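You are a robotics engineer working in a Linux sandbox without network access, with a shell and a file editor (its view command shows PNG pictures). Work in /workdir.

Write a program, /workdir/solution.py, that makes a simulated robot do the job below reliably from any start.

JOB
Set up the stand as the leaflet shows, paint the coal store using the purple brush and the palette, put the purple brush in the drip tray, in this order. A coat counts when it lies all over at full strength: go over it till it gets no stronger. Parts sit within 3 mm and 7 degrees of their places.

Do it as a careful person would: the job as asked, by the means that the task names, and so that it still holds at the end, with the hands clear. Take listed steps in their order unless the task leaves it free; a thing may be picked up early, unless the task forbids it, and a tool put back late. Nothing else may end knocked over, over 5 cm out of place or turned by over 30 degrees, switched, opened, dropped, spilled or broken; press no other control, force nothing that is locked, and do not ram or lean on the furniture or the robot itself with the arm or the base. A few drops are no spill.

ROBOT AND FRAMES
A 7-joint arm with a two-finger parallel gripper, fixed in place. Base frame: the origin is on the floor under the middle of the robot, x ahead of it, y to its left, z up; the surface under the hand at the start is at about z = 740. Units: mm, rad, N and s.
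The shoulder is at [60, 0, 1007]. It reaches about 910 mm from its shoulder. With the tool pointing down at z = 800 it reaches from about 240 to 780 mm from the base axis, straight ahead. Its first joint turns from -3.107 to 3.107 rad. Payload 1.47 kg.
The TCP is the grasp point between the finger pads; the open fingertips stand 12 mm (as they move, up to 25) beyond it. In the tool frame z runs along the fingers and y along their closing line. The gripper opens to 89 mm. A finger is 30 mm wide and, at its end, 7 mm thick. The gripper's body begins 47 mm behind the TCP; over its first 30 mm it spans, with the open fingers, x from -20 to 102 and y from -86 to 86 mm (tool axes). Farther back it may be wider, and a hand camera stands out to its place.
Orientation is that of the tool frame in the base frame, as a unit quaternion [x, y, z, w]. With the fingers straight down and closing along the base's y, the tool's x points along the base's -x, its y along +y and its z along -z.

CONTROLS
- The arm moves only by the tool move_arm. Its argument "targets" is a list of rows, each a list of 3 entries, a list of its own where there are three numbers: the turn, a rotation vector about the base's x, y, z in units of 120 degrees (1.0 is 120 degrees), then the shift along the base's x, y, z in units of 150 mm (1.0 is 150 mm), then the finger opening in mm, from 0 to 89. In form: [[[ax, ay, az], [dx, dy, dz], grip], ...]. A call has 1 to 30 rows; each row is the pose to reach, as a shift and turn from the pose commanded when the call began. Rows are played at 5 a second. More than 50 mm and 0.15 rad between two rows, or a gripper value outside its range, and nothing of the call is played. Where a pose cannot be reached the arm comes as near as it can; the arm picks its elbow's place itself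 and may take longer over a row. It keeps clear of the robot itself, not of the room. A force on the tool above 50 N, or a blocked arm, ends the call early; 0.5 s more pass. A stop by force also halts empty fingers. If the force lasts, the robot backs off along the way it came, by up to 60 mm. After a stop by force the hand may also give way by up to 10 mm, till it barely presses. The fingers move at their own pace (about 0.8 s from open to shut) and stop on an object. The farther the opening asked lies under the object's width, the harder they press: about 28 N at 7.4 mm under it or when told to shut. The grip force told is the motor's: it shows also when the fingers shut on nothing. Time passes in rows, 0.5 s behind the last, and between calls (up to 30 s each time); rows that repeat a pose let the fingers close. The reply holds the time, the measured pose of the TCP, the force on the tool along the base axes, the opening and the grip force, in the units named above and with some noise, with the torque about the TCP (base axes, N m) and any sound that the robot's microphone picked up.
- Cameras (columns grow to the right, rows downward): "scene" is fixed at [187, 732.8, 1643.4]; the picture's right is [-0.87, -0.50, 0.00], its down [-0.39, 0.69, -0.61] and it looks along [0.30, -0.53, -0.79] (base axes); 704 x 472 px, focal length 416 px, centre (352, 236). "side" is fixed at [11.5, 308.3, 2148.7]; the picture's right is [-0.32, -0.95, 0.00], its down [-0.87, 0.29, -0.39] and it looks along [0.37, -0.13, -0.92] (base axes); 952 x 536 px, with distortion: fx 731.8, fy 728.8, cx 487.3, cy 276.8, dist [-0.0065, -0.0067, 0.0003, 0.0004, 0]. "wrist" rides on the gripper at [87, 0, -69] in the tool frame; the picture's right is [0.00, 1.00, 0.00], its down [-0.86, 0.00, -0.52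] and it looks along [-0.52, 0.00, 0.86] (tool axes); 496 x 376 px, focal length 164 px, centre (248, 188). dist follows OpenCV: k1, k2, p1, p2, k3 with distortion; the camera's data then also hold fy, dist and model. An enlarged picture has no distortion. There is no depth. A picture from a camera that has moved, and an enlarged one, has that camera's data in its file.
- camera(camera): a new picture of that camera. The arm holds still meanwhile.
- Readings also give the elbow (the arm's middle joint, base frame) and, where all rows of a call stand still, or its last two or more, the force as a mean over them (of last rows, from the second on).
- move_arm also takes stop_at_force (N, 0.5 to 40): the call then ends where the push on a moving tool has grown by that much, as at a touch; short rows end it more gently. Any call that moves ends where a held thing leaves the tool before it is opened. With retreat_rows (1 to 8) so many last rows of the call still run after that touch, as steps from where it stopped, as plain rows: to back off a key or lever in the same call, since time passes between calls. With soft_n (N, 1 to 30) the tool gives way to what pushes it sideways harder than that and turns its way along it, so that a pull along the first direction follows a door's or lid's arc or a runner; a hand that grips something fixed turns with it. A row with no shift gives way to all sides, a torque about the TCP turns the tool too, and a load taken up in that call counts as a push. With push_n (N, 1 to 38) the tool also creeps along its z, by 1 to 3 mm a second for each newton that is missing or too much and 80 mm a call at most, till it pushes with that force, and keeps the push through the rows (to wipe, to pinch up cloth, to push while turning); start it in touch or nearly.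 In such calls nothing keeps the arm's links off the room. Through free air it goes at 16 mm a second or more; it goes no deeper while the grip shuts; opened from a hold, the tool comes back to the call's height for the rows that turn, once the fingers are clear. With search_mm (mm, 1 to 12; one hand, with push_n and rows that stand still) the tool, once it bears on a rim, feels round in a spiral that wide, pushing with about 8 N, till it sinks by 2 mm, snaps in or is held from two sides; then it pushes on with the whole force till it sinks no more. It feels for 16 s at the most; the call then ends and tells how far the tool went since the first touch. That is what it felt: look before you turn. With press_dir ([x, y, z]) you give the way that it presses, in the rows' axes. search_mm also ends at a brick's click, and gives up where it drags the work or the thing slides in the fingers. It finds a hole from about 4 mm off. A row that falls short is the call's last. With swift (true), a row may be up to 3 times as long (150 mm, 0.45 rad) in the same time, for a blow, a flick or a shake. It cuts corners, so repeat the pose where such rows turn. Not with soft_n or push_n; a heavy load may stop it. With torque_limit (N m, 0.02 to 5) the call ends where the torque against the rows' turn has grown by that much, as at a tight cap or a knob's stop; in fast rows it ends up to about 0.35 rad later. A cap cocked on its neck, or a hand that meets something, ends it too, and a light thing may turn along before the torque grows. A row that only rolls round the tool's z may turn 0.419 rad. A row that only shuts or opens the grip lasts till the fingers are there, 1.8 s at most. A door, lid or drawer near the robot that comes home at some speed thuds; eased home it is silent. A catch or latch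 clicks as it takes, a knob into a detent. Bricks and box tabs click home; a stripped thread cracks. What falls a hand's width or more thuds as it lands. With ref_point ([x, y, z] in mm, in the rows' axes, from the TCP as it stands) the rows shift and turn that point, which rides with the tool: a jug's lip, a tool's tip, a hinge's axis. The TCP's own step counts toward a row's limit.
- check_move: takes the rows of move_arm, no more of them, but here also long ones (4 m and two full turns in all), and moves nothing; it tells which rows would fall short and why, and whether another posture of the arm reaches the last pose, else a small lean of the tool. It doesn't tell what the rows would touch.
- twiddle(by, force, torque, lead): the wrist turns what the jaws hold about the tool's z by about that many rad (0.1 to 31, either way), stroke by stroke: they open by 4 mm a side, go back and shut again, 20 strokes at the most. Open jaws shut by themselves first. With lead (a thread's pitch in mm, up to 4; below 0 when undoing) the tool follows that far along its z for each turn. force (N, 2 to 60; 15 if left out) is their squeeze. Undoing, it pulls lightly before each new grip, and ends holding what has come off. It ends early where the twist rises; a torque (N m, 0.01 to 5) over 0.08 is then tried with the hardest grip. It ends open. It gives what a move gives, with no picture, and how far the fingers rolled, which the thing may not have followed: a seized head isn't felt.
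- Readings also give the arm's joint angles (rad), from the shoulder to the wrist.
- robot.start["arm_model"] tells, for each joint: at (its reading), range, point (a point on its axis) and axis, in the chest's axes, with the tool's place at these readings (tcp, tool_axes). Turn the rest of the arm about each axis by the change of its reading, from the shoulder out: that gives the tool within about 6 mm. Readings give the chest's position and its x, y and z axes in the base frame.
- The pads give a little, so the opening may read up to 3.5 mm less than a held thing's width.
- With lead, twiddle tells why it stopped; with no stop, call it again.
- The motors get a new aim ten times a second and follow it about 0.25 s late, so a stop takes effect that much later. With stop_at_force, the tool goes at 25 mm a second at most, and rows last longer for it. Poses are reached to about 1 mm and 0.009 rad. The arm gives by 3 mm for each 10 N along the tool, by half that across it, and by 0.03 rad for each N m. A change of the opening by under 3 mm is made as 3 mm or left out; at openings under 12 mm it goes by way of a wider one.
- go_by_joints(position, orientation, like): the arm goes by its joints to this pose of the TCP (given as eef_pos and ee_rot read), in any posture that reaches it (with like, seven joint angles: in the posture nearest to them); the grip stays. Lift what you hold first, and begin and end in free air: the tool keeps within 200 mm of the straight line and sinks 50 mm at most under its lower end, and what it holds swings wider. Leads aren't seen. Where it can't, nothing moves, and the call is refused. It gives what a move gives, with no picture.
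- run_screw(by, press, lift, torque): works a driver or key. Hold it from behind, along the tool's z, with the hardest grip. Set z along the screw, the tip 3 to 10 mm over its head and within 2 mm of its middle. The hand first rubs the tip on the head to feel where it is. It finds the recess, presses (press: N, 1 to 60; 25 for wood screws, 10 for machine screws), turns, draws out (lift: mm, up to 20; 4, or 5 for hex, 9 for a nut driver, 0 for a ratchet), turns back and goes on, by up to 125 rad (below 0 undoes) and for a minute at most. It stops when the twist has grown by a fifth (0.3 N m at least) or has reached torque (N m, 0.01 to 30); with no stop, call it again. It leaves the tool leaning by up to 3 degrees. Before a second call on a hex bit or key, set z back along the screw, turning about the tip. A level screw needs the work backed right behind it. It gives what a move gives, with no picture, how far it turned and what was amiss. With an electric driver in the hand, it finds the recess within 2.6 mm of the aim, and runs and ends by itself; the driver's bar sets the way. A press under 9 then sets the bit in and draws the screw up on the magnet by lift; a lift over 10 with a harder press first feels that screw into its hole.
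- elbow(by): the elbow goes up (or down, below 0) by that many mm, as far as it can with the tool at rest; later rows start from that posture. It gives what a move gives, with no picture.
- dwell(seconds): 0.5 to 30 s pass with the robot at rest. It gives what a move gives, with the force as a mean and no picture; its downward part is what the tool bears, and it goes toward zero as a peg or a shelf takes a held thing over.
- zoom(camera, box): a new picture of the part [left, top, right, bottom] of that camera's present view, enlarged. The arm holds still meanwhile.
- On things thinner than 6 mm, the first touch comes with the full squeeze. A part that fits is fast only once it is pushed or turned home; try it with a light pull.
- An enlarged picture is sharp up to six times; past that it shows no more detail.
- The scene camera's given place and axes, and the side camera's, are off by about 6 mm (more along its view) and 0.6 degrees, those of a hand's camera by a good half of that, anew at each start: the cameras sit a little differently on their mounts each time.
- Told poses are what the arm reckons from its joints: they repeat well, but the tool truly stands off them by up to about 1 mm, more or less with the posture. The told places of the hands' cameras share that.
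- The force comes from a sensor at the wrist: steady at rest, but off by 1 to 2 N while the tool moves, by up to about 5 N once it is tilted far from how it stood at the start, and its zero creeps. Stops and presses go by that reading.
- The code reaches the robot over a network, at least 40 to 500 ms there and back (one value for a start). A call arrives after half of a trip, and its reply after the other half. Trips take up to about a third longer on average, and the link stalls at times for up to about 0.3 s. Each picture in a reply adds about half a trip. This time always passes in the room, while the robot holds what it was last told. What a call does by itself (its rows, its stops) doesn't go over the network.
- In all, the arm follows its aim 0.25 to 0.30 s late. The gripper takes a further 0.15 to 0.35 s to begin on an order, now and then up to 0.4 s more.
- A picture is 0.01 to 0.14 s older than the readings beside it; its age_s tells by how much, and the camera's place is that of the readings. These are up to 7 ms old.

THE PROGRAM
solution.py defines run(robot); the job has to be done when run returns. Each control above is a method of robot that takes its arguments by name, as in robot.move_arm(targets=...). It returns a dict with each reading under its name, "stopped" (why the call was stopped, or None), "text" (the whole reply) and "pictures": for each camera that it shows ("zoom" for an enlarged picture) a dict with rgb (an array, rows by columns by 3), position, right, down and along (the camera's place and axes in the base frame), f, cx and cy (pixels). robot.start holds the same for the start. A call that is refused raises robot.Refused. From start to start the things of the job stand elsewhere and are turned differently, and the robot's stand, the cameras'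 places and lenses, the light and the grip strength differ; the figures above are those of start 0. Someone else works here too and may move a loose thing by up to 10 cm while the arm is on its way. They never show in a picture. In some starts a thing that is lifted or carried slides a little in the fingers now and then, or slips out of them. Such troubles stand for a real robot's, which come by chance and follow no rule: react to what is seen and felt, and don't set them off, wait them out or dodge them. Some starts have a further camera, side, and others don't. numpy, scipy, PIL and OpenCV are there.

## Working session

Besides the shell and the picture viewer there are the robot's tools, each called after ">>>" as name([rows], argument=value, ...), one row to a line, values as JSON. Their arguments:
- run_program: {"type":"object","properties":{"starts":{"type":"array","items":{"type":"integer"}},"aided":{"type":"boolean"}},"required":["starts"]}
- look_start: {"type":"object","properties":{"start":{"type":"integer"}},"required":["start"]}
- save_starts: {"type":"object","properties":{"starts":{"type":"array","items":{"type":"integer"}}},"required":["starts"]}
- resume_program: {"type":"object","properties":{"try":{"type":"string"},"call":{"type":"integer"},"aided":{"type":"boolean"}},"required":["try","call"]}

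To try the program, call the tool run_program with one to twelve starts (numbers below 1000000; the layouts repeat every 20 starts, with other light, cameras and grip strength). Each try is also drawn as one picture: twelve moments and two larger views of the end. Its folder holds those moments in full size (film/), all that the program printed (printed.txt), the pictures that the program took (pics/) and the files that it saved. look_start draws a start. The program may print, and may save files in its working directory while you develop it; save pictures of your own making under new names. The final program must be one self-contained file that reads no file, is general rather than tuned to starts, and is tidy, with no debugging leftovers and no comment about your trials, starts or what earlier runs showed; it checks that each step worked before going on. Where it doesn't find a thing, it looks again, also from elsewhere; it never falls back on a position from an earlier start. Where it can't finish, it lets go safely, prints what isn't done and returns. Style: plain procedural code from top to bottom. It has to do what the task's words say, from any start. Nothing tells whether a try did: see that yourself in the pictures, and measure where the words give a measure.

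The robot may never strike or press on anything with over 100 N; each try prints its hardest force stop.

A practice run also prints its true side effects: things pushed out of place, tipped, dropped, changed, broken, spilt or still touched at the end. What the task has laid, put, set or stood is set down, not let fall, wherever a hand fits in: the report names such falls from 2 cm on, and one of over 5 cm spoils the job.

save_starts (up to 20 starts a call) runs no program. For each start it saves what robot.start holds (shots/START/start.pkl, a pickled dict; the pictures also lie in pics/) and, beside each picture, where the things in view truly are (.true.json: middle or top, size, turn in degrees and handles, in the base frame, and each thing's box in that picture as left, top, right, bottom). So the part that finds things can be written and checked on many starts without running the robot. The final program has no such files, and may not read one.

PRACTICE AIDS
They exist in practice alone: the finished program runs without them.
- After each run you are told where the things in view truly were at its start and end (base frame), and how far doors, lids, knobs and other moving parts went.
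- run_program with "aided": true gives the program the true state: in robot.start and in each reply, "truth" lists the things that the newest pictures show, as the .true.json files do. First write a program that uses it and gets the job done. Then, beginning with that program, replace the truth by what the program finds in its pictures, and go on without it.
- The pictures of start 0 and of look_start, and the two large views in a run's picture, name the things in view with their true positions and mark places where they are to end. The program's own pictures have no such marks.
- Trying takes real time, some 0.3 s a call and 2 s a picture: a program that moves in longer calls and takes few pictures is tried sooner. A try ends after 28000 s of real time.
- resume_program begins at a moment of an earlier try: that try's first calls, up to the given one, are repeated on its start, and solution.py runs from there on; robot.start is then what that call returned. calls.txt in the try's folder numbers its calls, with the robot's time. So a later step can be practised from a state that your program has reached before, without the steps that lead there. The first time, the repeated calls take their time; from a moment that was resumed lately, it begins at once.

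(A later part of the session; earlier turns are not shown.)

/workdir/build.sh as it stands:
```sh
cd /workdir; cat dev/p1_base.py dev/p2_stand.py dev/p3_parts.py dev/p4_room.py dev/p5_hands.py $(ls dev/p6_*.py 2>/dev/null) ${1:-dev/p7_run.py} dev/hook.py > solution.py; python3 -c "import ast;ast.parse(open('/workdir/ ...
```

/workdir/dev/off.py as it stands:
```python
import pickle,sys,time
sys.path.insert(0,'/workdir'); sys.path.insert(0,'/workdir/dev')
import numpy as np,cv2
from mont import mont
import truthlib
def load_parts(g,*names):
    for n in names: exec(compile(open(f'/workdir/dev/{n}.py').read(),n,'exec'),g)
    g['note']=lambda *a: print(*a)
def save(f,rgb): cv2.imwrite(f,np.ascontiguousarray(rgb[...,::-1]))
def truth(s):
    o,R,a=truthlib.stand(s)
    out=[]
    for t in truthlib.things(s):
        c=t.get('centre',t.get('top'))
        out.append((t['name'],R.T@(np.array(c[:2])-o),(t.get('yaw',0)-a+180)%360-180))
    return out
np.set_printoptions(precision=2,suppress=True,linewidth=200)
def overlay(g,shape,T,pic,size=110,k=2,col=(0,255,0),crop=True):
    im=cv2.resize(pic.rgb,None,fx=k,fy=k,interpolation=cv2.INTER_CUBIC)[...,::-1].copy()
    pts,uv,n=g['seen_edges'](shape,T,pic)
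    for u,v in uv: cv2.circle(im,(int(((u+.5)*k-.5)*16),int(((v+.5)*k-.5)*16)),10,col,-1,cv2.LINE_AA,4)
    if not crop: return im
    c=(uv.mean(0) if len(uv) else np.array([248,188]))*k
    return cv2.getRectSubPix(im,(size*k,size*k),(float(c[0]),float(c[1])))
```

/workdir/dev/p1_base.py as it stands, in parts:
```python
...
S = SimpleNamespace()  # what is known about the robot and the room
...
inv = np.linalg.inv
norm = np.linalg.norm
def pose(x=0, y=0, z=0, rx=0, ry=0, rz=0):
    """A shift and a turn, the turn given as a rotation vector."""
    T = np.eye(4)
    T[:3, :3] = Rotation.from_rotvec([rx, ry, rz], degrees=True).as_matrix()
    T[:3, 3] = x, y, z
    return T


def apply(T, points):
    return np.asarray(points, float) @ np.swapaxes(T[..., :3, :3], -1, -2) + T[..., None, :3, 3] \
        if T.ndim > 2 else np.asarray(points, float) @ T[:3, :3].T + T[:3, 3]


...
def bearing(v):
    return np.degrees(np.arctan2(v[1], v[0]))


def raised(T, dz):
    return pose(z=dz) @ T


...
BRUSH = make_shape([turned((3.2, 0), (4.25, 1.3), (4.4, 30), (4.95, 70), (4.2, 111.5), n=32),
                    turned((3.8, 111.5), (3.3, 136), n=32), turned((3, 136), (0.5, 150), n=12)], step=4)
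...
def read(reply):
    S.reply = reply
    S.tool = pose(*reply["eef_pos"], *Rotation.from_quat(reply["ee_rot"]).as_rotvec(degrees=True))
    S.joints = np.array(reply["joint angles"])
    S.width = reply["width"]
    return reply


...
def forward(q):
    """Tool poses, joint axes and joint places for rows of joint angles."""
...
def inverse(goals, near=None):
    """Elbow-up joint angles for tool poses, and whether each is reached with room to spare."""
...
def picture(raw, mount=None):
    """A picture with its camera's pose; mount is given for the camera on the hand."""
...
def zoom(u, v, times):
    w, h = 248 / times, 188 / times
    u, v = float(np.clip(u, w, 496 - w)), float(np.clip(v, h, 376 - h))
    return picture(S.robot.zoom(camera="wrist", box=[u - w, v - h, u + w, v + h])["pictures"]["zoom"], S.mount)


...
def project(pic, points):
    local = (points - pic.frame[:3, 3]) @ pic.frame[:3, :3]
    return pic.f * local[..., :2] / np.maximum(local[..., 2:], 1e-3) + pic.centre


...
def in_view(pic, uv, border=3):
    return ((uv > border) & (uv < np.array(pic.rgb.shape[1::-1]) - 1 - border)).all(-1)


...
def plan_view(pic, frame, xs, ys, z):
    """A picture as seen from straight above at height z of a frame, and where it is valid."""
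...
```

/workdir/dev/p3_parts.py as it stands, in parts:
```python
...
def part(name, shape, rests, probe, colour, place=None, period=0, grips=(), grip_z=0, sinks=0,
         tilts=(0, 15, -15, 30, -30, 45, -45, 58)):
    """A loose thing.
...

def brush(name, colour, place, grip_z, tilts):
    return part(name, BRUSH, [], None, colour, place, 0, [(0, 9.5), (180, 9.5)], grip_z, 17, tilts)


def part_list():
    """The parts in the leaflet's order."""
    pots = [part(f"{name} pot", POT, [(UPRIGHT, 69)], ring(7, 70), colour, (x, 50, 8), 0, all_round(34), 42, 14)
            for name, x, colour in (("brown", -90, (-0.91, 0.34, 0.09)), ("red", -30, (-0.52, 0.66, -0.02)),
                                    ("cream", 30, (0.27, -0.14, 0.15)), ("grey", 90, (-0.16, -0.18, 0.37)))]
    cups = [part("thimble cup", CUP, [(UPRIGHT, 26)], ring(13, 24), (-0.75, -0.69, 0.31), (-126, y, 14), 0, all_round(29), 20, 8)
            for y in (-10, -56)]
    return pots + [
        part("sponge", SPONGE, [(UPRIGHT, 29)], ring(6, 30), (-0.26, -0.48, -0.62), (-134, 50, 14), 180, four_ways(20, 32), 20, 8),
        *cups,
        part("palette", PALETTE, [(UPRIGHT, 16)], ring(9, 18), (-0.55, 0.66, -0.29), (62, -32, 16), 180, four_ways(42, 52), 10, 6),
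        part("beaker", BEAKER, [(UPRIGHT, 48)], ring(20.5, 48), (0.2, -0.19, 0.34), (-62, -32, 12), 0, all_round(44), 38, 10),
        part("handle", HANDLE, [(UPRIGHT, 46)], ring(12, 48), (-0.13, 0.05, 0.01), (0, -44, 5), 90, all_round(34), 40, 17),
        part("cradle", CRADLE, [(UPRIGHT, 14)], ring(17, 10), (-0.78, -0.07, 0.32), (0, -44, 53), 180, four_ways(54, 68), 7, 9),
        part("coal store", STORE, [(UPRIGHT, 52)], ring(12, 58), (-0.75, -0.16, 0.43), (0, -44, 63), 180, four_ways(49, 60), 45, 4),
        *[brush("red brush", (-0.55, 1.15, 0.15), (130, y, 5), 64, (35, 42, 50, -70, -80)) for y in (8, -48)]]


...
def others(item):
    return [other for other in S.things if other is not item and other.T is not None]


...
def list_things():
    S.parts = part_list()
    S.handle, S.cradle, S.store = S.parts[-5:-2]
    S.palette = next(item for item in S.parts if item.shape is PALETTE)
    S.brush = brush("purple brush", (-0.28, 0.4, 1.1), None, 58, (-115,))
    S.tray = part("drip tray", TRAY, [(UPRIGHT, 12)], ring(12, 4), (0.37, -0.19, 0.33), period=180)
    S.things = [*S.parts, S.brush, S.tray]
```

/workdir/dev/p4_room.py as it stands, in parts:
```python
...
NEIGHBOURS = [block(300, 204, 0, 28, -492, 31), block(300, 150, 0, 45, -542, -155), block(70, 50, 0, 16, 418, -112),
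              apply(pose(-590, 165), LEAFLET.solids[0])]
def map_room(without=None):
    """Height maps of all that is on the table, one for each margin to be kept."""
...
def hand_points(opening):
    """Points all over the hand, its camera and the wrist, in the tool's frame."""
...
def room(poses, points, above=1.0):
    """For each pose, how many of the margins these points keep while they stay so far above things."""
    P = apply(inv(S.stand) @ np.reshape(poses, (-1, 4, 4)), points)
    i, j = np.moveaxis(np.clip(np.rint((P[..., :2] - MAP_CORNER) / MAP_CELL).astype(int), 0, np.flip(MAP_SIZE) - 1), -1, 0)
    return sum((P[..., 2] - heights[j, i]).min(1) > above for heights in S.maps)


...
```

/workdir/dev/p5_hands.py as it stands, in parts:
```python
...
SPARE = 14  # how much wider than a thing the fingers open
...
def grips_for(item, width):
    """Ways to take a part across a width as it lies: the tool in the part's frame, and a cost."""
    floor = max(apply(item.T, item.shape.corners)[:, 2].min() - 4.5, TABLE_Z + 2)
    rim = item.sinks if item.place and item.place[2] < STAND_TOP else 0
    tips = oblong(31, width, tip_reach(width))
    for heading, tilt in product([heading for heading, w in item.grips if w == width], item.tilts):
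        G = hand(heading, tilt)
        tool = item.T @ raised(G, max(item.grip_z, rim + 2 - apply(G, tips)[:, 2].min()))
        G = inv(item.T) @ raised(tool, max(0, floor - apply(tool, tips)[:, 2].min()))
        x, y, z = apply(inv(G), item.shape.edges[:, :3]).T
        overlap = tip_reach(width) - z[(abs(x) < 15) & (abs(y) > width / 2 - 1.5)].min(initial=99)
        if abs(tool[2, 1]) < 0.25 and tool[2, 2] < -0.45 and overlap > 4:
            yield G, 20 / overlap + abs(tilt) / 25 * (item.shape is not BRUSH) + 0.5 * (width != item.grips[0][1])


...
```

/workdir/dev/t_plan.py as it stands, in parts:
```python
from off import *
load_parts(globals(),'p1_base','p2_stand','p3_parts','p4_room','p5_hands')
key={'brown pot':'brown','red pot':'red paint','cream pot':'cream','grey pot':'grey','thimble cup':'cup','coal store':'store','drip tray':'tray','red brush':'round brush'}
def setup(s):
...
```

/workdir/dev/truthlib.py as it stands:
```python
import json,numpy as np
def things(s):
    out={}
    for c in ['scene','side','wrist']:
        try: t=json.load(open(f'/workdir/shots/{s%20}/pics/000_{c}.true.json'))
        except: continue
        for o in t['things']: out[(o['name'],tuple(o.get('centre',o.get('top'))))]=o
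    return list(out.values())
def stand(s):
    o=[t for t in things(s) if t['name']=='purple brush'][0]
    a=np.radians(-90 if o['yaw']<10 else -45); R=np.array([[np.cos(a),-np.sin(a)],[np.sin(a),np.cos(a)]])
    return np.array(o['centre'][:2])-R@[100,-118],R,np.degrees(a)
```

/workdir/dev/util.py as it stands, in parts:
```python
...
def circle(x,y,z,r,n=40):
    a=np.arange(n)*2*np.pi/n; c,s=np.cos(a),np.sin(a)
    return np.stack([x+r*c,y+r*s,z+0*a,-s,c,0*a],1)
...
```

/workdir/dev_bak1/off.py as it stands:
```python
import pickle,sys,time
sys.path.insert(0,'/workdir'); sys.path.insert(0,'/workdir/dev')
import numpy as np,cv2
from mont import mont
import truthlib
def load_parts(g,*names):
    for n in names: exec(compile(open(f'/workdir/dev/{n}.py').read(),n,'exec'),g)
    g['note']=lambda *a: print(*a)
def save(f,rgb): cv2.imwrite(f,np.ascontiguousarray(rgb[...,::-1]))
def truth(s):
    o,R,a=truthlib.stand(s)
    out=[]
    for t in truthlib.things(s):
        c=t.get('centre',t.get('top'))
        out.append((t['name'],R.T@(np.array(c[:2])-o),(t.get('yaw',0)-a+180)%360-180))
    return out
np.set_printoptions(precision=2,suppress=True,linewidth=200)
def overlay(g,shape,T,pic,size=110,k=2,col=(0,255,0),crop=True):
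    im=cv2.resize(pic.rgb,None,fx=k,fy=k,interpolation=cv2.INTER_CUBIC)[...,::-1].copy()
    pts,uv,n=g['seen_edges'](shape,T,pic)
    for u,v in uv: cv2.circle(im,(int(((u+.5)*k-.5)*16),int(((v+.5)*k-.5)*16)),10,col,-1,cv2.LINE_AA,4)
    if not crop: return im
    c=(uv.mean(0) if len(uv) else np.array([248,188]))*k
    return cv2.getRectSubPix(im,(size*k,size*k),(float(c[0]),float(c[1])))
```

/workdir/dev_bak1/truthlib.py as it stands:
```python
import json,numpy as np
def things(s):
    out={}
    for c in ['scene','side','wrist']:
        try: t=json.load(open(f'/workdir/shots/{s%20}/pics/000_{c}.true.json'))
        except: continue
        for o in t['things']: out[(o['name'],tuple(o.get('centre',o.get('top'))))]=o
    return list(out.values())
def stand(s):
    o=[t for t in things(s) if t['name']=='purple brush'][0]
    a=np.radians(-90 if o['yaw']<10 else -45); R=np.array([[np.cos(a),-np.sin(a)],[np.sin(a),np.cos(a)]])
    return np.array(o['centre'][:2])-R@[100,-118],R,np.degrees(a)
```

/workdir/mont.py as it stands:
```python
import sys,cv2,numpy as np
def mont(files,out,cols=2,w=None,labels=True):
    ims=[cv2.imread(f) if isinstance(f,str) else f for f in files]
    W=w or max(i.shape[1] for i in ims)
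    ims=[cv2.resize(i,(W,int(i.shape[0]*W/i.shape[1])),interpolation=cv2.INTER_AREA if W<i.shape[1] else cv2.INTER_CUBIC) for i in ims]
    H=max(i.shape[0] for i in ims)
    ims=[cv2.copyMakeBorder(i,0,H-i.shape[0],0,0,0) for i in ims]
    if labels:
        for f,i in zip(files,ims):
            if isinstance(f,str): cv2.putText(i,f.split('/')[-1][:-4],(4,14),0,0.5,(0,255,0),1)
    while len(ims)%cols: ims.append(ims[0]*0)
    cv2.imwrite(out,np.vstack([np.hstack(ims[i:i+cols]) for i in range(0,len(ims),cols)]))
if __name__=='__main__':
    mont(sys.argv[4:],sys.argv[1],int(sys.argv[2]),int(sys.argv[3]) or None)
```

```bash
cd /workdir/dev && python3 - <<'EOF'
import re
p='p3_parts.py'; s=open(p).read()
s=s.replace('''def brush(name, colour, place, grip_z, tilts):
    return part(name, BRUSH, [], None, colour, place, 0, [(0, 9.5), (180, 9.5)], grip_z, 17, tilts)''','''def brush(name, colour, place, grip_z, headings, tilts):
    return part(name, BRUSH, [], None, colour, place, 0, [(heading, 9.5) for heading in headings], grip_z, 17, tilts)''')
s=s.replace('''(130, y, 5), 64, (35, 42, 50, -70, -80))''','''(130, y, 5), (72, 80), (168, 180, 192), (40, 48, 56, 64))''')
s=s.replace('''None, 58, (-115,))''','''None, (48, 54, 60), (0, 12, -12), (-115,))''')
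open(p,'w').write(s)
p='p5_hands.py'; s=open(p).read()
s=s.replace('''    for heading, tilt in product([heading for heading, w in item.grips if w == width], item.tilts):''','''    for heading, tilt, height in product([heading for heading, w in item.grips if w == width], item.tilts, np.ravel(item.grip_z)):''')
s=s.replace('max(item.grip_z, rim','max(height, rim')
open(p,'w').write(s)
EOF
cat > t_br.py <<'EOF'
from t_plan import *
for s in map(int,sys.argv[1:]):
    setup(s)
    print('start',s,'stand',S.stand[:3,3],bearing(S.stand[:,0]))
    for it in S.parts[:-2]: it.T=S.stand@pose(*it.place)
    for it in S.parts[-2:]+[S.brush]:
        map_room(it)
        print(' ',it.name,(inv(S.stand)@it.T)[:3,3])
        ways=list(grips_for(it,9.5))
        for G,c in ways:
            tool=it.T@G
            r=room(tool,np.vstack([hand_points(9.5+SPARE),hand_points(9.5)]))
            q,ok=inverse(tool)
            line=f'    at {G[:3,3]} toolz {(inv(S.stand)@tool)[:3,2]} h {tool[2,3]-740:.1f} room {r} ik {ok} c {c:.1f} '
            if it.place:
                seats=np.array([S.stand@pose(*it.place,rz=y)@G for y in range(0,360,15)])
                line+=''.join(str(v) for v in room(seats,hand_points(17.5))*inverse(seats)[1])
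            print(line)
        if it.place: it.T=S.stand@pose(*it.place)
EOF
python3 t_br.py 0; python3 t_plan.py $(seq 0 19)
```

```text
start 0 stand [591.34 265.69 739.55] -89.93472885919954
  red brush [-181. -160.   16.]
  red brush [-181. -118.   16.]
  purple brush [  25. -118.   16.]
0 brow 1.4 t15|red  3.9 t30|crea 0.8 t0|grey 0.8 t0|spon 3.0 t15|thim 2.8 t0|thim 1.9 t0|pale 3.3 t0|beak 1.1 t0|hand 1.3 t0|crad 2.4 t0|coal 1.0 t0|**red brush**|**red brush**|**purple brush** 7.3
1 brow 2.5 t30|red  1.3 t0|crea 2.1 t-15|grey 0.7 t0|spon 2.0 t0|thim 1.8 t0|thim 1.9 t0|pale 3.2 t0|beak 1.2 t0|hand 1.9 t0|**cradle**|coal 1.0 t0|**red brush**|**red brush**|**purple brush** 6.3
2 brow 0.7 t0|red  0.9 t0|crea 0.8 t0|grey 0.9 t0|spon 2.2 t0|thim 1.3 t0|thim 1.8 t0|pale 3.4 t0|beak 1.2 t0|hand 1.4 t0|crad 2.0 t0|coal 3.2 t15|**red brush**|**red brush**|**purple brush** 6.2
3 brow 1.2 t0|red  2.3 t0|crea 0.8 t0|grey 0.8 t0|**sponge**|thim 1.9 t0|thim 1.9 t0|pale 3.0 t0|beak 1.1 t0|hand 1.3 t0|crad 7.9 t15|coal 0.8 t0|**red brush**|**red brush**|**purple brush** 5.3
4 brow 3.2 t-30|red  0.9 t0|crea 0.8 t0|grey 1.3 t0|spon 2.3 t0|thim 1.3 t0|thim 2.3 t0|pale 3.1 t0|beak 1.2 t0|hand 1.7 t0|crad 2.0 t0|coal 1.0 t0|**red brush**|**red brush**|**purple brush** 4.6
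5 brow 3.3 t-15|red  7.4 t15|crea 0.9 t0|grey 0.9 t0|spon 2.0 t0|thim 1.8 t0|thim 3.4 t45|pale 3.2 t0|beak 1.2 t0|hand 7.1 t15|crad 7.0 t15|coal 0.9 t0|**red brush**|**red brush**|**purple brush** 6.1
6 brow 0.7 t0|red  2.3 t15|crea 0.8 t0|grey 1.6 t0|spon 2.3 t0|thim 2.8 t0|thim 1.8 t0|pale 3.0 t0|beak 1.1 t0|hand 1.4 t0|crad 2.4 t0|coal 1.3 t0|**red brush**|**red brush**|**purple brush** 5.2
7 brow 0.8 t0|red  0.9 t0|crea 0.9 t0|grey 0.9 t0|**sponge**|thim 1.4 t0|thim 1.8 t0|pale 3.1 t0|beak 2.5 t-15|hand 1.6 t0|crad 2.0 t0|coal 3.4 t15|**red brush**|**red brush**|**purple brush** 6.2
8 brow 0.7 t0|red  1.2 t0|crea 1.4 t0|grey 1.3 t0|spon 3.9 t15|thim 1.5 t0|thim 1.8 t0|pale 3.1 t0|beak 1.1 t0|hand 4.3 t15|crad 2.0 t0|coal 1.5 t0|**red brush**|**red brush**|**purple brush** 6.2
9 brow 4.1 t30|red  1.2 t0|crea 1.8 t0|grey 0.8 t0|spon 4.5 t-15|thim 1.3 t0|thim 2.0 t0|pale 3.7 t0|beak 1.1 t0|hand 3.6 t15|crad 1.8 t0|coal 2.8 t-15|**red brush**|**red brush**|**purple brush** 6.1
10 brow 0.8 t0|red  1.3 t0|crea 3.4 t-15|grey 0.8 t0|spon 2.2 t0|thim 1.4 t0|thim 2.3 t0|pale 3.1 t0|beak 1.3 t0|hand 1.5 t0|crad 2.0 t0|coal 0.9 t0|**red brush**|**red brush**|**purple brush** 6.2
11 brow 1.2 t0|**red pot**|crea 0.7 t0|grey 1.7 t15|spon 2.5 t15|thim 1.4 t0|thim 1.8 t0|pale 13.1 t-15|beak 1.8 t0|hand 2.6 t0|crad 1.9 t0|coal 1.8 t0|**red brush**|**red brush**|**purple brush** 6.0
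12 brow 1.2 t0|red  1.3 t0|crea 0.7 t0|grey 0.9 t0|spon 1.6 t0|thim 1.6 t0|thim 1.9 t0|pale 3.1 t0|beak 1.4 t0|hand 1.3 t0|crad 1.8 t0|coal 0.6 t0|**red brush**|**red brush**|**purple brush** 6.6
13 brow 1.3 t0|red  0.8 t0|crea 0.8 t0|grey 0.9 t0|spon 1.9 t0|thim 1.3 t0|thim 1.8 t0|pale 3.1 t0|beak 1.7 t15|hand 3.9 t30|crad 3.0 t15|coal 1.7 t15|**red brush**|**red brush**|**purple brush** 5.2
14 brow 1.3 t0|red  1.0 t0|crea 2.1 t15|grey 2.4 t15|spon 2.4 t0|thim 1.3 t0|thim 2.3 t0|pale 3.1 t0|beak 1.1 t0|hand 1.3 t0|crad 2.5 t0|coal 1.0 t0|**red brush**|**red brush**|**purple brush** 4.9
15 brow 2.2 t15|red  1.4 t0|crea 3.7 t15|grey 2.0 t15|spon 1.9 t0|thim 4.8 t30|thim 1.8 t0|pale 3.1 t0|beak 1.3 t0|hand 2.8 t15|crad 3.4 t15|**coal store**|**red brush**|**red brush**|**purple brush** 7.0
16 brow 0.8 t0|red  2.1 t15|crea 2.1 t15|grey 0.9 t0|spon 3.2 t0|thim 1.9 t0|thim 2.3 t0|pale 3.1 t0|beak 1.7 t15|hand 1.7 t0|crad 2.4 t0|coal 1.7 t0|**red brush**|**red brush**|**purple brush** 7.2
17 brow 2.5 t30|red  1.4 t0|crea 2.2 t0|grey 1.5 t0|spon 2.9 t-15|thim 1.3 t0|thim 1.8 t0|pale 3.3 t0|beak 1.1 t0|hand 4.1 t15|crad 2.2 t0|coal 0.9 t0|**red brush**|**red brush**|**purple brush** 7.0
18 brow 0.7 t0|red  0.8 t0|crea 1.3 t0|**grey pot**|spon 2.4 t0|thim 1.4 t0|thim 2.3 t0|pale 3.2 t0|beak 1.1 t0|hand 1.4 t0|crad 2.0 t0|coal 1.9 t0|**red brush**|**red brush**|**purple brush** 5.5
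19 brow 0.9 t0|red  2.2 t0|crea 2.5 t15|grey 1.2 t0|spon 2.4 t0|thim 1.8 t0|thim 1.8 t0|pale 3.0 t0|beak 1.1 t0|hand 2.9 t15|crad 1.9 t0|coal 0.7 t0|**red brush**|**red brush**|**purple brush** 6.2
```

```bash
cd /workdir/dev && sed -i 's/(72, 80), (168, 180, 192), (40, 48, 56, 64))/(72, 80), (0, 12, -12, 168, 180, 192), (-40, -48, -56, 58, 66))/; s/(0, 12, -12), (-115,))/(0, 12, -12), (115,))/' p3_parts.py && grep -n "brush(" p3_parts.py && python3 t_br.py 0
```

```text
32:def brush(name, colour, place, grip_z, headings, tilts):
51:        *[brush("red brush", (-0.55, 1.15, 0.15), (130, y, 5), (72, 80), (0, 12, -12, 168, 180, 192), (-40, -48, -56, 58, 66)) for y in (8, -48)]]
156:def locate_brush(item, pics):
179:        return locate_brush(item, pics)
203:    S.brush = brush("purple brush", (-0.28, 0.4, 1.1), None, (48, 54, 60), (0, 12, -12), (115,))
start 0 stand [591.34 265.69 739.55] -89.93472885919954
  red brush [-181. -160.   16.]
    at [-19.83   0.    72.  ] toolz [-0.53 -0.   -0.85] h 35.4 room [3] ik [ True] c 1.5 000025555555555400000000
    at [-19.83  -0.    80.  ] toolz [-0.53 -0.   -0.85] h 35.4 room [3] ik [ True] c 1.5 000035555555555400000000
    at [-19.54   0.    72.  ] toolz [-0.41 -0.   -0.91] h 35.1 room [3] ik [ True] c 1.5 000005550555555000000000
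    at [-19.54  -0.    80.  ] toolz [-0.41 -0.   -0.91] h 35.1 room [2] ik [ True] c 1.5 000015550555555000000000
    at [-20.17   0.    72.  ] toolz [-0.53  0.18 -0.83] h 35.7 room [2] ik [ True] c 1.4 000044555555555000000000
    at [-20.17  -0.    80.  ] toolz [-0.53  0.18 -0.83] h 35.7 room [2] ik [ True] c 1.4 000245555555555000000000
    at [-19.9   0.   72. ] toolz [-0.41  0.19 -0.89] h 35.4 room [3] ik [ True] c 1.4 000040555555550000000000
    at [-19.9  -0.   80. ] toolz [-0.41  0.19 -0.89] h 35.4 room [2] ik [ True] c 1.4 000040555555550000000000
    at [-20.17   0.    72.  ] toolz [-0.53 -0.18 -0.83] h 35.7 room [2] ik [ True] c 1.4 000003555555544400000000
    at [-20.17  -0.    80.  ] toolz [-0.53 -0.18 -0.83] h 35.7 room [2] ik [ True] c 1.4 000004555555554400000000
    at [-19.9   0.   72. ] toolz [-0.41 -0.19 -0.89] h 35.4 room [3] ik [ True] c 1.4 000003555055554400000000
    at [-19.9  -0.   80. ] toolz [-0.41 -0.19 -0.89] h 35.4 room [2] ik [ True] c 1.4 000003555055554400000000
    at [-18.77   0.    72.  ] toolz [-0.77 -0.13 -0.63] h 34.3 room [3] ik [ True] c 1.0 000005500555544443000000
    at [-18.77  -0.    80.  ] toolz [-0.77 -0.13 -0.63] h 34.3 room [1] ik [ True] c 1.0 000005500555544444000000
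    at [-19.74   0.    72.  ] toolz [-0.67 -0.15 -0.73] h 35.3 room [3] ik [ True] c 1.2 000004500555544440000000
    at [-19.74  -0.    80.  ] toolz [-0.67 -0.15 -0.73] h 35.3 room [2] ik [ True] c 1.2 000005500555554440000000
    at [-20.16   0.    72.  ] toolz [-0.56 -0.17 -0.81] h 35.7 room [2] ik [ True] c 1.3 000000000455544400000000
    at [-20.16  -0.    80.  ] toolz [-0.56 -0.17 -0.81] h 35.7 room [2] ik [ True] c 1.3 000004500555554400000000
    at [-18.39   0.    72.  ] toolz [-0.77  0.   -0.64] h 33.9 room [3] ik [ True] c 1.1 000045005555554440000000
    at [-18.39  -0.    80.  ] toolz [-0.77  0.   -0.64] h 33.9 room [3] ik [ True] c 1.1 000045505555555540000000
    at [-19.38   0.    72.  ] toolz [-0.67  0.   -0.74] h 34.9 room [3] ik [ True] c 1.3 000045005555555400000000
    at [-19.38  -0.    80.  ] toolz [-0.67  0.   -0.74] h 34.9 room [3] ik [ True] c 1.3 000045005555555500000000
    at [-19.81   0.    72.  ] toolz [-0.56  0.   -0.83] h 35.4 room [3] ik [ True] c 1.5 000000003555555400000000
    at [-19.81  -0.    80.  ] toolz [-0.56  0.   -0.83] h 35.4 room [3] ik [ True] c 1.5 000035005555555500000000
    at [-18.77   0.    72.  ] toolz [-0.77  0.13 -0.63] h 34.3 room [3] ik [False] c 1.0 000344005555555400000000
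    at [-18.77  -0.    80.  ] toolz [-0.77  0.13 -0.63] h 34.3 room [1] ik [False] c 1.0 000344005555555400000000
    at [-19.74   0.    72.  ] toolz [-0.67  0.15 -0.73] h 35.3 room [3] ik [ True] c 1.2 000344005555555000000000
    at [-19.74  -0.    80.  ] toolz [-0.67  0.15 -0.73] h 35.3 room [2] ik [ True] c 1.2 000345005555555000000000
    at [-20.16   0.    72.  ] toolz [-0.56  0.17 -0.81] h 35.7 room [2] ik [ True] c 1.3 000000004555555000000000
    at [-20.16  -0.    80.  ] toolz [-0.56  0.17 -0.81] h 35.7 room [2] ik [ True] c 1.3 000245005555555000000000
  red brush [-181. -118.   16.]
    at [-19.83   0.    72.  ] toolz [-0.53 -0.   -0.85] h 35.4 room [3] ik [ True] c 1.5 000355050555543000000000
    at [-19.83   0.    80.  ] toolz [-0.53 -0.   -0.85] h 35.4 room [2] ik [ True] c 1.5 000355550555543000000000
    at [-19.54   0.    72.  ] toolz [-0.41 -0.   -0.91] h 35.1 room [3] ik [ True] c 1.5 000255050555543000000000
    at [-19.54   0.    80.  ] toolz [-0.41 -0.   -0.91] h 35.1 room [2] ik [ True] c 1.5 000255050555543000000000
    at [-20.17   0.    72.  ] toolz [-0.53  0.18 -0.83] h 35.7 room [2] ik [ True] c 1.4 000455505555441000000000
    at [-20.17   0.    80.  ] toolz [-0.53  0.18 -0.83] h 35.7 room [2] ik [ True] c 1.4 000455505555441000000000
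    at [-19.9   0.   72. ] toolz [-0.41  0.19 -0.89] h 35.4 room [3] ik [ True] c 1.4 000450500555542000000000
    at [-19.9   0.   80. ] toolz [-0.41  0.19 -0.89] h 35.4 room [2] ik [ True] c 1.4 000450505555542000000000
    at [-20.17   0.    72.  ] toolz [-0.53 -0.18 -0.83] h 35.7 room [0] ik [ True] c 1.4 000045505555544100000000
    at [-20.17   0.    80.  ] toolz [-0.53 -0.18 -0.83] h 35.7 room [0] ik [ True] c 1.4 000045505555544100000000
    at [-19.9   0.   72. ] toolz [-0.41 -0.19 -0.89] h 35.4 room [0] ik [ True] c 1.4 000045505055544200000000
    at [-19.9   0.   80. ] toolz [-0.41 -0.19 -0.89] h 35.4 room [0] ik [ True] c 1.4 000045505055544200000000
    at [-18.77   0.    72.  ] toolz [-0.77 -0.13 -0.63] h 34.3 room [0] ik [ True] c 1.0 000345550555543000000000
    at [-18.77   0.    80.  ] toolz [-0.77 -0.13 -0.63] h 34.3 room [0] ik [ True] c 1.0 000345550555543000000000
    at [-19.74   0.    72.  ] toolz [-0.67 -0.15 -0.73] h 35.3 room [0] ik [ True] c 1.2 000245550555543000000000
    at [-19.74   0.    80.  ] toolz [-0.67 -0.15 -0.73] h 35.3 room [0] ik [ True] c 1.2 000345550555543000000000
    at [-20.16   0.    72.  ] toolz [-0.56 -0.17 -0.81] h 35.7 room [0] ik [ True] c 1.3 000000440555544100000000
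    at [-20.16   0.    80.  ] toolz [-0.56 -0.17 -0.81] h 35.7 room [0] ik [ True] c 1.3 000045550555544100000000
    at [-18.39   0.    72.  ] toolz [-0.77  0.   -0.64] h 33.9 room [0] ik [ True] c 1.1 000455505555440000000000
    at [-18.39   0.    80.  ] toolz [-0.77  0.   -0.64] h 33.9 room [0] ik [ True] c 1.1 002455505555440000000000
    at [-19.38   0.    72.  ] toolz [-0.67  0.   -0.74] h 34.9 room [0] ik [ True] c 1.3 000255505555542000000000
    at [-19.38   0.    80.  ] toolz [-0.67  0.   -0.74] h 34.9 room [0] ik [ True] c 1.3 000355505555542000000000
    at [-19.81   0.    72.  ] toolz [-0.56  0.   -0.83] h 35.4 room [3] ik [ True] c 1.5 000003405555543000000000
    at [-19.81   0.    80.  ] toolz [-0.56  0.   -0.83] h 35.4 room [0] ik [ True] c 1.5 000255505555543000000000
    at [-18.77   0.    72.  ] toolz [-0.77  0.13 -0.63] h 34.3 room [0] ik [ True] c 1.0 004455005555420000000000
    at [-18.77   0.    80.  ] toolz [-0.77  0.13 -0.63] h 34.3 room [0] ik [ True] c 1.0 004455055555420000000000
    at [-19.74   0.    72.  ] toolz [-0.67  0.15 -0.73] h 35.3 room [2] ik [ True] c 1.2 001455055555430000000000
    at [-19.74   0.    80.  ] toolz [-0.67  0.15 -0.73] h 35.3 room [1] ik [ True] c 1.2 003455055555430000000000
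    at [-20.16   0.    72.  ] toolz [-0.56  0.17 -0.81] h 35.7 room [2] ik [ True] c 1.3 000014055555441000000000
    at [-20.16   0.    80.  ] toolz [-0.56  0.17 -0.81] h 35.7 room [2] ik [ True] c 1.3 000455055555441000000000
  purple brush [  25. -118.   16.]
    at [-19.61  -0.    48.  ] toolz [ 0.42 -0.   -0.91] h 35.2 room [0] ik [ True] c 1.5 
    at [-19.61  -0.    54.  ] toolz [ 0.42 -0.   -0.91] h 35.2 room [0] ik [ True] c 1.6 
    at [-19.61   0.    60.  ] toolz [ 0.42 -0.   -0.91] h 35.2 room [1] ik [ True] c 1.5 
    at [-19.96  -0.    48.  ] toolz [ 0.42  0.19 -0.89] h 35.5 room [0] ik [ True] c 1.3 
    at [-19.96  -0.    54.  ] toolz [ 0.42  0.19 -0.89] h 35.5 room [1] ik [ True] c 1.4 
    at [-19.96   0.    60.  ] toolz [ 0.42  0.19 -0.89] h 35.5 room [3] ik [ True] c 1.3 
    at [-19.96  -0.    48.  ] toolz [ 0.42 -0.19 -0.89] h 35.5 room [0] ik [ True] c 1.3 
    at [-19.96  -0.    54.  ] toolz [ 0.42 -0.19 -0.89] h 35.5 room [0] ik [ True] c 1.4 
    at [-19.96   0.    60.  ] toolz [ 0.42 -0.19 -0.89] h 35.5 room [0] ik [ True] c 1.3 
```

```bash
cd /workdir/dev && cat > t_rack.py <<'EOF'
from off import *
import glob,json
from PIL import Image
load_parts(globals(),'p1_base','p2_stand','p3_parts')
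run='/workdir/runs/016_start12'
st=pickle.load(open(sorted(glob.glob(run+'/state*.pkl'))[0],'rb'))
stand=st['stand']
out=[]
for f in sorted(glob.glob(run+'/pics/*zoom.json')):
    d=json.load(open(f)); d['rgb']=np.array(Image.open(f.replace('.json','.png')).convert('RGB'))
    if 'f' not in d: d['f']=d.get('fx',d.get('focal'))
    pic=picture(d)
    for name,c in (('red',(-106,-139,10)),('purple',(100,-118,10))):
        p=apply(stand,c); uv=project(pic,p)
        if in_view(pic,uv,30): out.append((pic.f/norm(pic.frame[:3,3]-p),name,f))
for name in ('red','purple'):
    print([ (round(a,2),f[-12:]) for a,n,f in sorted(out,reverse=True) if n==name][:8])
EOF
python3 t_rack.py; cat ../runs/016_start12/pics/004_zoom.json
```

```text
[(np.float64(1.91), '77_zoom.json'), (np.float64(1.56), '65_zoom.json'), (np.float64(1.41), '34_zoom.json'), (np.float64(0.95), '15_zoom.json'), (np.float64(0.92), '12_zoom.json'), (np.float64(0.84), '41_zoom.json'), (np.float64(0.76), '30_zoom.json'), (np.float64(0.74), '35_zoom.json')]
[(np.float64(2.89), '08_zoom.json'), (np.float64(2.63), '04_zoom.json'), (np.float64(2.42), '98_zoom.json'), (np.float64(2.37), '42_zoom.json'), (np.float64(2.25), '40_zoom.json'), (np.float64(2.21), '19_zoom.json'), (np.float64(2.17), '65_zoom.json'), (np.float64(2.16), '82_zoom.json')]
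{"position": [489.7, 260.4, 1159.8], "right": [0.5183, -0.8552, 0.0051], "down": [-0.7975, -0.4812, 0.3639], "along": [-0.3087, -0.1927, -0.9314], "f": 300.2, "cx": 252.0, "cy": 331.1, "age_s": 0.035}
```

```bash
cd /workdir/dev && sed -i 's/(72, 80), (0, 12, -12, 168, 180, 192), (-40, -48, -56, 58, 66))/74, (0, 12, -12, 168, 180, 192), (-40, -48, -56, 58, 66))/; s/None, (48, 54, 60), (0, 12, -12), (115,))/None, 58, (0, 12, -12), (105, 110, 115))/' p3_parts.py && python3 - <<'EOF'
p='p5_hands.py'; s=open(p).read()
s=s.replace('''    for heading, tilt, height in product([heading for heading, w in item.grips if w == width], item.tilts, np.ravel(item.grip_z)):''','''    for heading, tilt in product([heading for heading, w in item.grips if w == width], item.tilts):''')
s=s.replace('max(height, rim','max(item.grip_z, rim')
open(p,'w').write(s)
EOF
nproc; seq 0 19 | xargs -P 4 -n 5 python3 t_plan.py | sed 's/.*\(|coal\)/\1/' 
cat > t_why.py <<'EOF'
from t_plan import *
for a in sys.argv[1:]:
    s,name=a.split(':'); setup(int(s))
    for it in S.parts:
        if name in it.name: break
        it.T=S.stand@pose(*it.place)
    map_room(it)
    p=it.T[:3,3]
    print('start',s,it.name,'base',p,'dist',norm(p[:2]-S.pivots[0,:2]),'stand',(inv(S.stand)@it.T)[:3,3],'yaw',bearing((inv(S.stand)@it.T)[:,0]),'robot in stand',apply(inv(S.stand),S.pivots[0]), 'leaflet',(inv(S.stand)@S.leaflet)[:3,3])
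    for o in others(it):
        d=(inv(S.stand)@o.T)[:2,3]-(inv(S.stand)@it.T)[:2,3]
        if norm(d)<130: print('    near',o.name,d)
    for width in {w for _,w in it.grips}:
        ways=list(grips_for(it,width)); tools=np.array([it.T@G for G,c in ways])
        r=room(tools,np.vstack([hand_points(width+SPARE),hand_points(width)])); q,ok=inverse(tools); ok2=inverse(raised(tools,60),q)[1]
        print('  width',width,'ways',len(ways),'room>0',(r>0).sum(),'ik',ok.sum(),'ik lifted',(ok&ok2).sum(),'both',((r>0)&ok).sum(),((r>0)&ok&ok2).sum())
EOF
python3 t_why.py 1:cradle 3:sponge 7:sponge "11:red pot" 11:palette 15:store 18:grey 3:cradle 5:cradle "5:red pot" 5:handle; python3 -c "
from t_plan import *
setup(0); print(S.limits); print(S.pivots); print(S.rest_joints)"
```

```text
2
15 brow 2.2 t15|red  1.4 t0|crea 3.7 t15|grey 2.0 t15|spon 1.9 t0|thim 4.8 t30|thim 1.8 t0|pale 3.1 t0|beak 1.3 t0|hand 2.8 t15|crad 3.4 t15|**coal store**|red  3.2 t58 y90|red  3.2 t58 y60|purp 3.6 t110 y0 14.6
|coal 1.0 t0|red  3.2 t58 y90|red  3.4 t58 y90|purp 4.1 t110 y0 15.3
|coal 0.9 t0|red  3.2 t58 y90|red  3.2 t58 y60|purp 3.7 t110 y0 18.4
|coal 0.9 t0|red  3.4 t58 y120|red  3.3 t-56 y165|purp 4.3 t110 y0 18.6
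|coal 1.0 t0|red  3.2 t58 y90|red  3.2 t58 y60|purp 3.7 t110 y0 15.1
|coal 1.7 t0|red  2.9 t-40 y210|red  3.4 t-56 y165|purp 4.5 t110 y0 16.3
|coal 1.3 t0|red  3.2 t58 y90|red  3.2 t58 y60|purp 3.8 t110 y0 16.2
|coal 1.8 t0|red  2.9 t-40 y210|red  3.4 t-56 y165|purp 4.4 t110 y0 18.0
|coal 0.9 t0|red  3.2 t58 y90|red  3.3 t58 y60|purp 4.0 t110 y0 17.3
|coal 3.2 t15|red  3.2 t58 y90|red  3.3 t58 y60|purp 3.9 t110 y0 18.6
|coal 0.6 t0|red  3.4 t58 y120|red  3.3 t-56 y165|purp 4.3 t110 y0 15.8
|coal 3.4 t15|red  3.2 t58 y90|red  3.2 t58 y60|purp 3.9 t110 y0 19.3
|coal 1.9 t0|red  3.2 t58 y90|red  3.2 t58 y60|purp 3.6 t105 y0 15.8
|coal 0.8 t0|red  3.1 t58 y90|red  3.3 t58 y60|purp 3.8 t110 y0 17.2
|coal 1.7 t15|red  3.2 t58 y90|red  3.2 t58 y60|purp 6.0 t105 y0 15.4
|coal 1.5 t0|red  3.4 t58 y120|red  3.3 t-56 y165|purp 4.3 t110 y0 18.9
|coal 0.7 t0|red  3.2 t58 y90|red  3.2 t58 y60|purp 3.8 t110 y0 18.3
|coal 1.0 t0|red  3.2 t58 y90|red  3.2 t58 y60|purp 3.7 t105 y0 17.0
|coal 1.0 t0|red  3.2 t58 y90|red  3.4 t58 y90|purp 4.1 t110 y0 15.8
|coal 2.8 t-15|red  3.4 t58 y120|red  3.3 t-56 y165|purp 4.3 t110 y0 12.4
start 1 cradle base [838.4  163.86 739.92] dist 795.3638795248355 stand [242.13 166.96   0.  ] yaw -152.0 robot in stand [-192.19 -499.34  266.98] leaflet [-29.93 153.1    0.  ]
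  width 68 ways 16 room>0 6 ik 5 ik lifted 5 both 0 0
  width 54 ways 16 room>0 4 ik 0 ik lifted 0 both 0 0
start 3 sponge base [380.64 700.62 739.26] dist 770.2264923286201 stand [-262.04  122.42    0.  ] yaw -138.0 robot in stand [   7.82 -598.99  267.64] leaflet [ 83.52 180.09   0.  ]
    near beaker [ 23.33 -86.97]
  width 32 ways 16 room>0 11 ik 0 ik lifted 0 both 0 0
  width 20 ways 16 room>0 9 ik 7 ik lifted 7 both 4 4
start 7 sponge base [ 56.36 452.87 739.63] dist 452.78080320144414 stand [-365.28 -181.64    0.  ] yaw -143.0 robot in stand [ -42.67 -499.35  267.37] leaflet [-73.57 133.14   0.  ]
    near beaker [12.02 58.69]
  width 32 ways 16 room>0 0 ik 16 ik lifted 16 both 0 0
  width 20 ways 16 room>0 0 ik 9 ik lifted 8 both 0 0
start 11 red pot base [662.74 593.81 739.43] dist 845.9569889438187 stand [-229.  172.    0.] yaw 163.0 robot in stand [ 362.47 -432.82  267.57] leaflet [ 20.56 183.99   0.  ]
    near grey pot [  25. -103.]
  width 34 ways 192 room>0 53 ik 14 ik lifted 14 both 0 0
start 11 palette base [459.13 176.13 739.43] dist 436.22689808910286 stand [188. -33.   0.] yaw -147.0 robot in stand [ 362.47 -432.82  267.57] leaflet [ 20.56 183.99   0.  ]
    near grey pot [-98.  83.]
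    near cradle [108.   2.]
  width 42 ways 16 room>0 0 ik 9 ik lifted 9 both 0 0
  width 52 ways 16 room>0 7 ik 16 ik lifted 16 both 7 7
start 15 coal store base [873.53 333.76 740.09] dist 879.2412100669563 stand [197.58 162.01   0.  ] yaw 9.999999999999993 robot in stand [-141.61 -649.17  267.01] leaflet [-64.28 173.69   0.  ]
  width 49 ways 16 room>0 11 ik 0 ik lifted 0 both 0 0
  width 60 ways 16 room>0 11 ik 0 ik lifted 0 both 0 0
start 18 grey pot base [482.94 610.   740.29] dist 742.4750892984887 stand [-175.06  230.6     0.  ] yaw 79.0 robot in stand [ -41.72 -499.8   266.61] leaflet [ 67.4  171.79   0.  ]
  width 34 ways 192 room>0 9 ik 68 ik lifted 65 both 0 0
start 3 cradle base [586.65 255.17 739.26] dist 585.2174424665557 stand [198.99 -45.88   0.  ] yaw -107.0 robot in stand [   7.82 -598.99  267.64] leaflet [ 83.52 180.09   0.  ]
    near coal store [94.75 80.61]
  width 68 ways 16 room>0 0 ik 8 ik lifted 8 both 0 0
  width 54 ways 16 room>0 11 ik 16 ik lifted 16 both 11 11
start 5 cradle base [723.38 166.91 739.46] dist 684.1756175672207 stand [208.89 -11.93   0.  ] yaw -76.0 robot in stand [-143.   -598.68  267.24] leaflet [ 28.13 164.9    0.  ]
  width 68 ways 16 room>0 9 ik 9 ik lifted 9 both 7 7
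  width 54 ways 16 room>0 12 ik 9 ik lifted 9 both 6 6
start 5 red pot base [604.95 471.74 739.46] dist 720.9090877938257 stand [-90.21 120.29   0.  ] yaw 131.0 robot in stand [-143.   -598.68  267.24] leaflet [ 28.13 164.9    0.  ]
    near brown pot [  0.21 -70.29]
    near handle [ 67.88 -25.46]
  width 34 ways 192 room>0 69 ik 98 ik lifted 75 both 39 23
start 5 handle base [635.04 405.78 739.46] dist 703.9373978061008 stand [-22.33  94.84   0.  ] yaw 58.00000000000002 robot in stand [-143.   -598.68  267.24] leaflet [ 28.13 164.9    0.  ]
    near brown pot [-67.67 -44.84]
    near red pot [ -7.67 -44.84]
    near cream pot [ 52.33 -44.84]
    near grey pot [112.33 -44.84]
    near sponge [-111.67  -44.84]
  width 34 ways 192 room>0 6 ik 108 ik lifted 108 both 1 1
[[-3.05  3.05]
 [-2.02  2.06]
 [-3.05  3.05]
 [-0.05  3.16]
 [-3.05  3.05]
 [-1.66  3.11]
 [-3.05  3.05]]
[[  60.      0.02 1007.  ]
 [  60.      0.02 1007.  ]
 [   3.77 -166.5  1241.4 ]
 [  44.06 -144.38 1266.8 ]
 [ 321.58   43.03 1372.4 ]
 [ 321.58   43.03 1372.4 ]
 [ 380.86   90.55 1275.4 ]]
[ 1.24 -0.64 -0.63  2.01 -0.37  1.67 -2.47]
```

```bash
cd /workdir/dev && python3 - <<'EOF'
from t_plan import *
setup(0)
for q4 in np.arange(-0.05,1.3,0.1):
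    T,a,p=forward(np.array([[0,0.5,0,q4,0,0.8,0]]))
    print(round(q4,2),round(norm(p[0,4]-p[0,0]),1),end=' | ')
EOF
cat > t_map.py <<'EOF'
from off import *
load_parts(globals(),'p1_base','p2_stand','p3_parts','p4_room')
import sys
ims=[]
for a in sys.argv[1:]:
    s,x,y=map(int,a.split(':'))
    d=pickle.load(open(f'/workdir/sv/{s}.pkl','rb'))
    if not ims: print(type(d), [type(v) for v in d] if not isinstance(d,dict) else d.keys())
EOF
python3 t_map.py 7:-365:-182; sed -n 1,25p t_det4.py
```

```text
-0.05 632.6 | 0.05 639.0 | 0.15 643.8 | 0.25 647.0 | 0.35 648.6 | 0.45 648.6 | 0.55 647.0 | 0.65 643.8 | 0.75 639.0 | 0.85 632.5 | 0.95 624.6 | 1.05 615.1 | 1.15 604.0 | 1.25 591.5 | <class 'dict'> dict_keys(['cal', 'pics', 'leaflet', 'stand', 'mount'])
from off import *
load_parts(globals(),'p1_base','p2_stand','p3_parts')
only=sys.argv[1].split(',')
for s in map(int,sys.argv[2:]):
    t0=time.time()
    d=pickle.load(open(f'/workdir/sv/{s}.pkl','rb')); S.stand=d['stand']; pics=d['pics']
    S.wood=colour_at(pics,apply(S.stand,np.linspace([-140,-72,22],[140,-72,22])))
    list_things(); print('start',s)
    for it in S.things:
        if any(o in it.name for o in only): locate(it,pics)
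    print([(n,xy,round(y)) for n,xy,y in truth(s) if any(o in n for o in only)],round(time.time()-t0,1))
```

```bash
cd /workdir/dev && cat > t_map.py <<'EOF'
from t_plan import *
ims=[]
for a in sys.argv[1:]:
    s,x,y=map(int,a.split(':'))
    d=pickle.load(open(f'/workdir/sv/{s}.pkl','rb')); setup(s)
    p=apply(S.stand,[x,y,10])
    best=max([pic for pic in d['pics'] if in_view(pic,project(pic,p),15)],key=lambda pic: min(80,*project(pic,p),*(np.array([496,376])-project(pic,p)))+pic.f/norm(pic.frame[:3,3]-p))
    im=best.rgb[...,::-1].copy()
    for sol in NEIGHBOURS:
        uv=project(best,apply(S.stand,sol))
        cv2.polylines(im,[cv2.convexHull(np.int32(np.clip(uv,-3000,3000)))],True,(0,255,0),1)
    cv2.circle(im,tuple(np.int32(project(best,p))),3,(255,0,255),-1)
    cv2.putText(im,a,(5,20),0,0.6,(0,0,255),2)
    ims.append(im)
while len(ims)%3: ims.append(ims[0]*0)
cv2.imwrite('/workdir/tmp_map.png',np.vstack([np.hstack(ims[i:i+3]) for i in range(0,len(ims),3)]))
EOF
python3 t_map.py 7:-365:-182 18:-175:231 1:242:167 11:-229:172 15:198:162 5:-22:95
```

```text
(no output)
```

View /workdir/tmp_map.png

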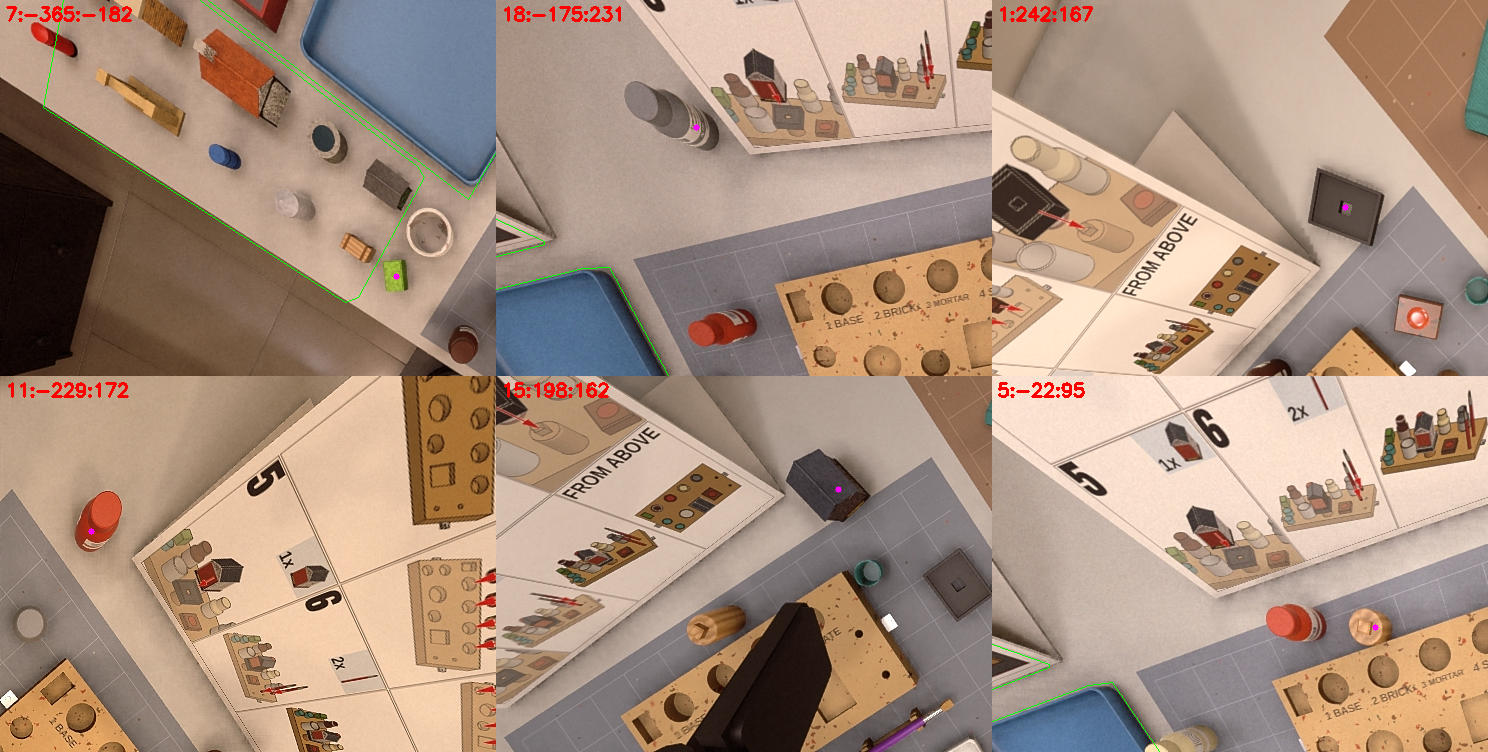

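```bash
cd /workdir/dev && cat > t_map2.py <<'EOF'
from t_plan import *
ims=[]
xs=np.arange(-520,-320,0.5); ys=np.arange(-240,-40,0.5)
for s in map(int,sys.argv[1:]):
    d=pickle.load(open(f'/workdir/sv/{s}.pkl','rb')); setup(s)
    p=apply(S.stand,[-420,-140,10])
    c=[pic for pic in d['pics'] if in_view(pic,project(pic,p),50)]
    c.sort(key=lambda pic: norm((pic.frame[:3,3]-p)[:2]))
    for pic in (c[0],c[-1]):
        im=plan_view(pic,S.stand,xs,ys,0)[0][::-1,:,::-1].copy()
        for k in range(0,400,40): im[k,::3]=(0,255,0); im[::3,k]=(0,255,0)
        cv2.putText(im,f'{s} eye {apply(inv(S.stand),pic.frame[:3,3]).round()}',(5,20),0,0.5,(0,0,255),1)
        ims.append(im)
cv2.imwrite('/workdir/tmp_map.png',np.vstack([np.hstack(ims[0::2]),np.hstack(ims[1::2])]))
EOF
python3 t_map2.py 7 12 2
```

```text
(no output)
```

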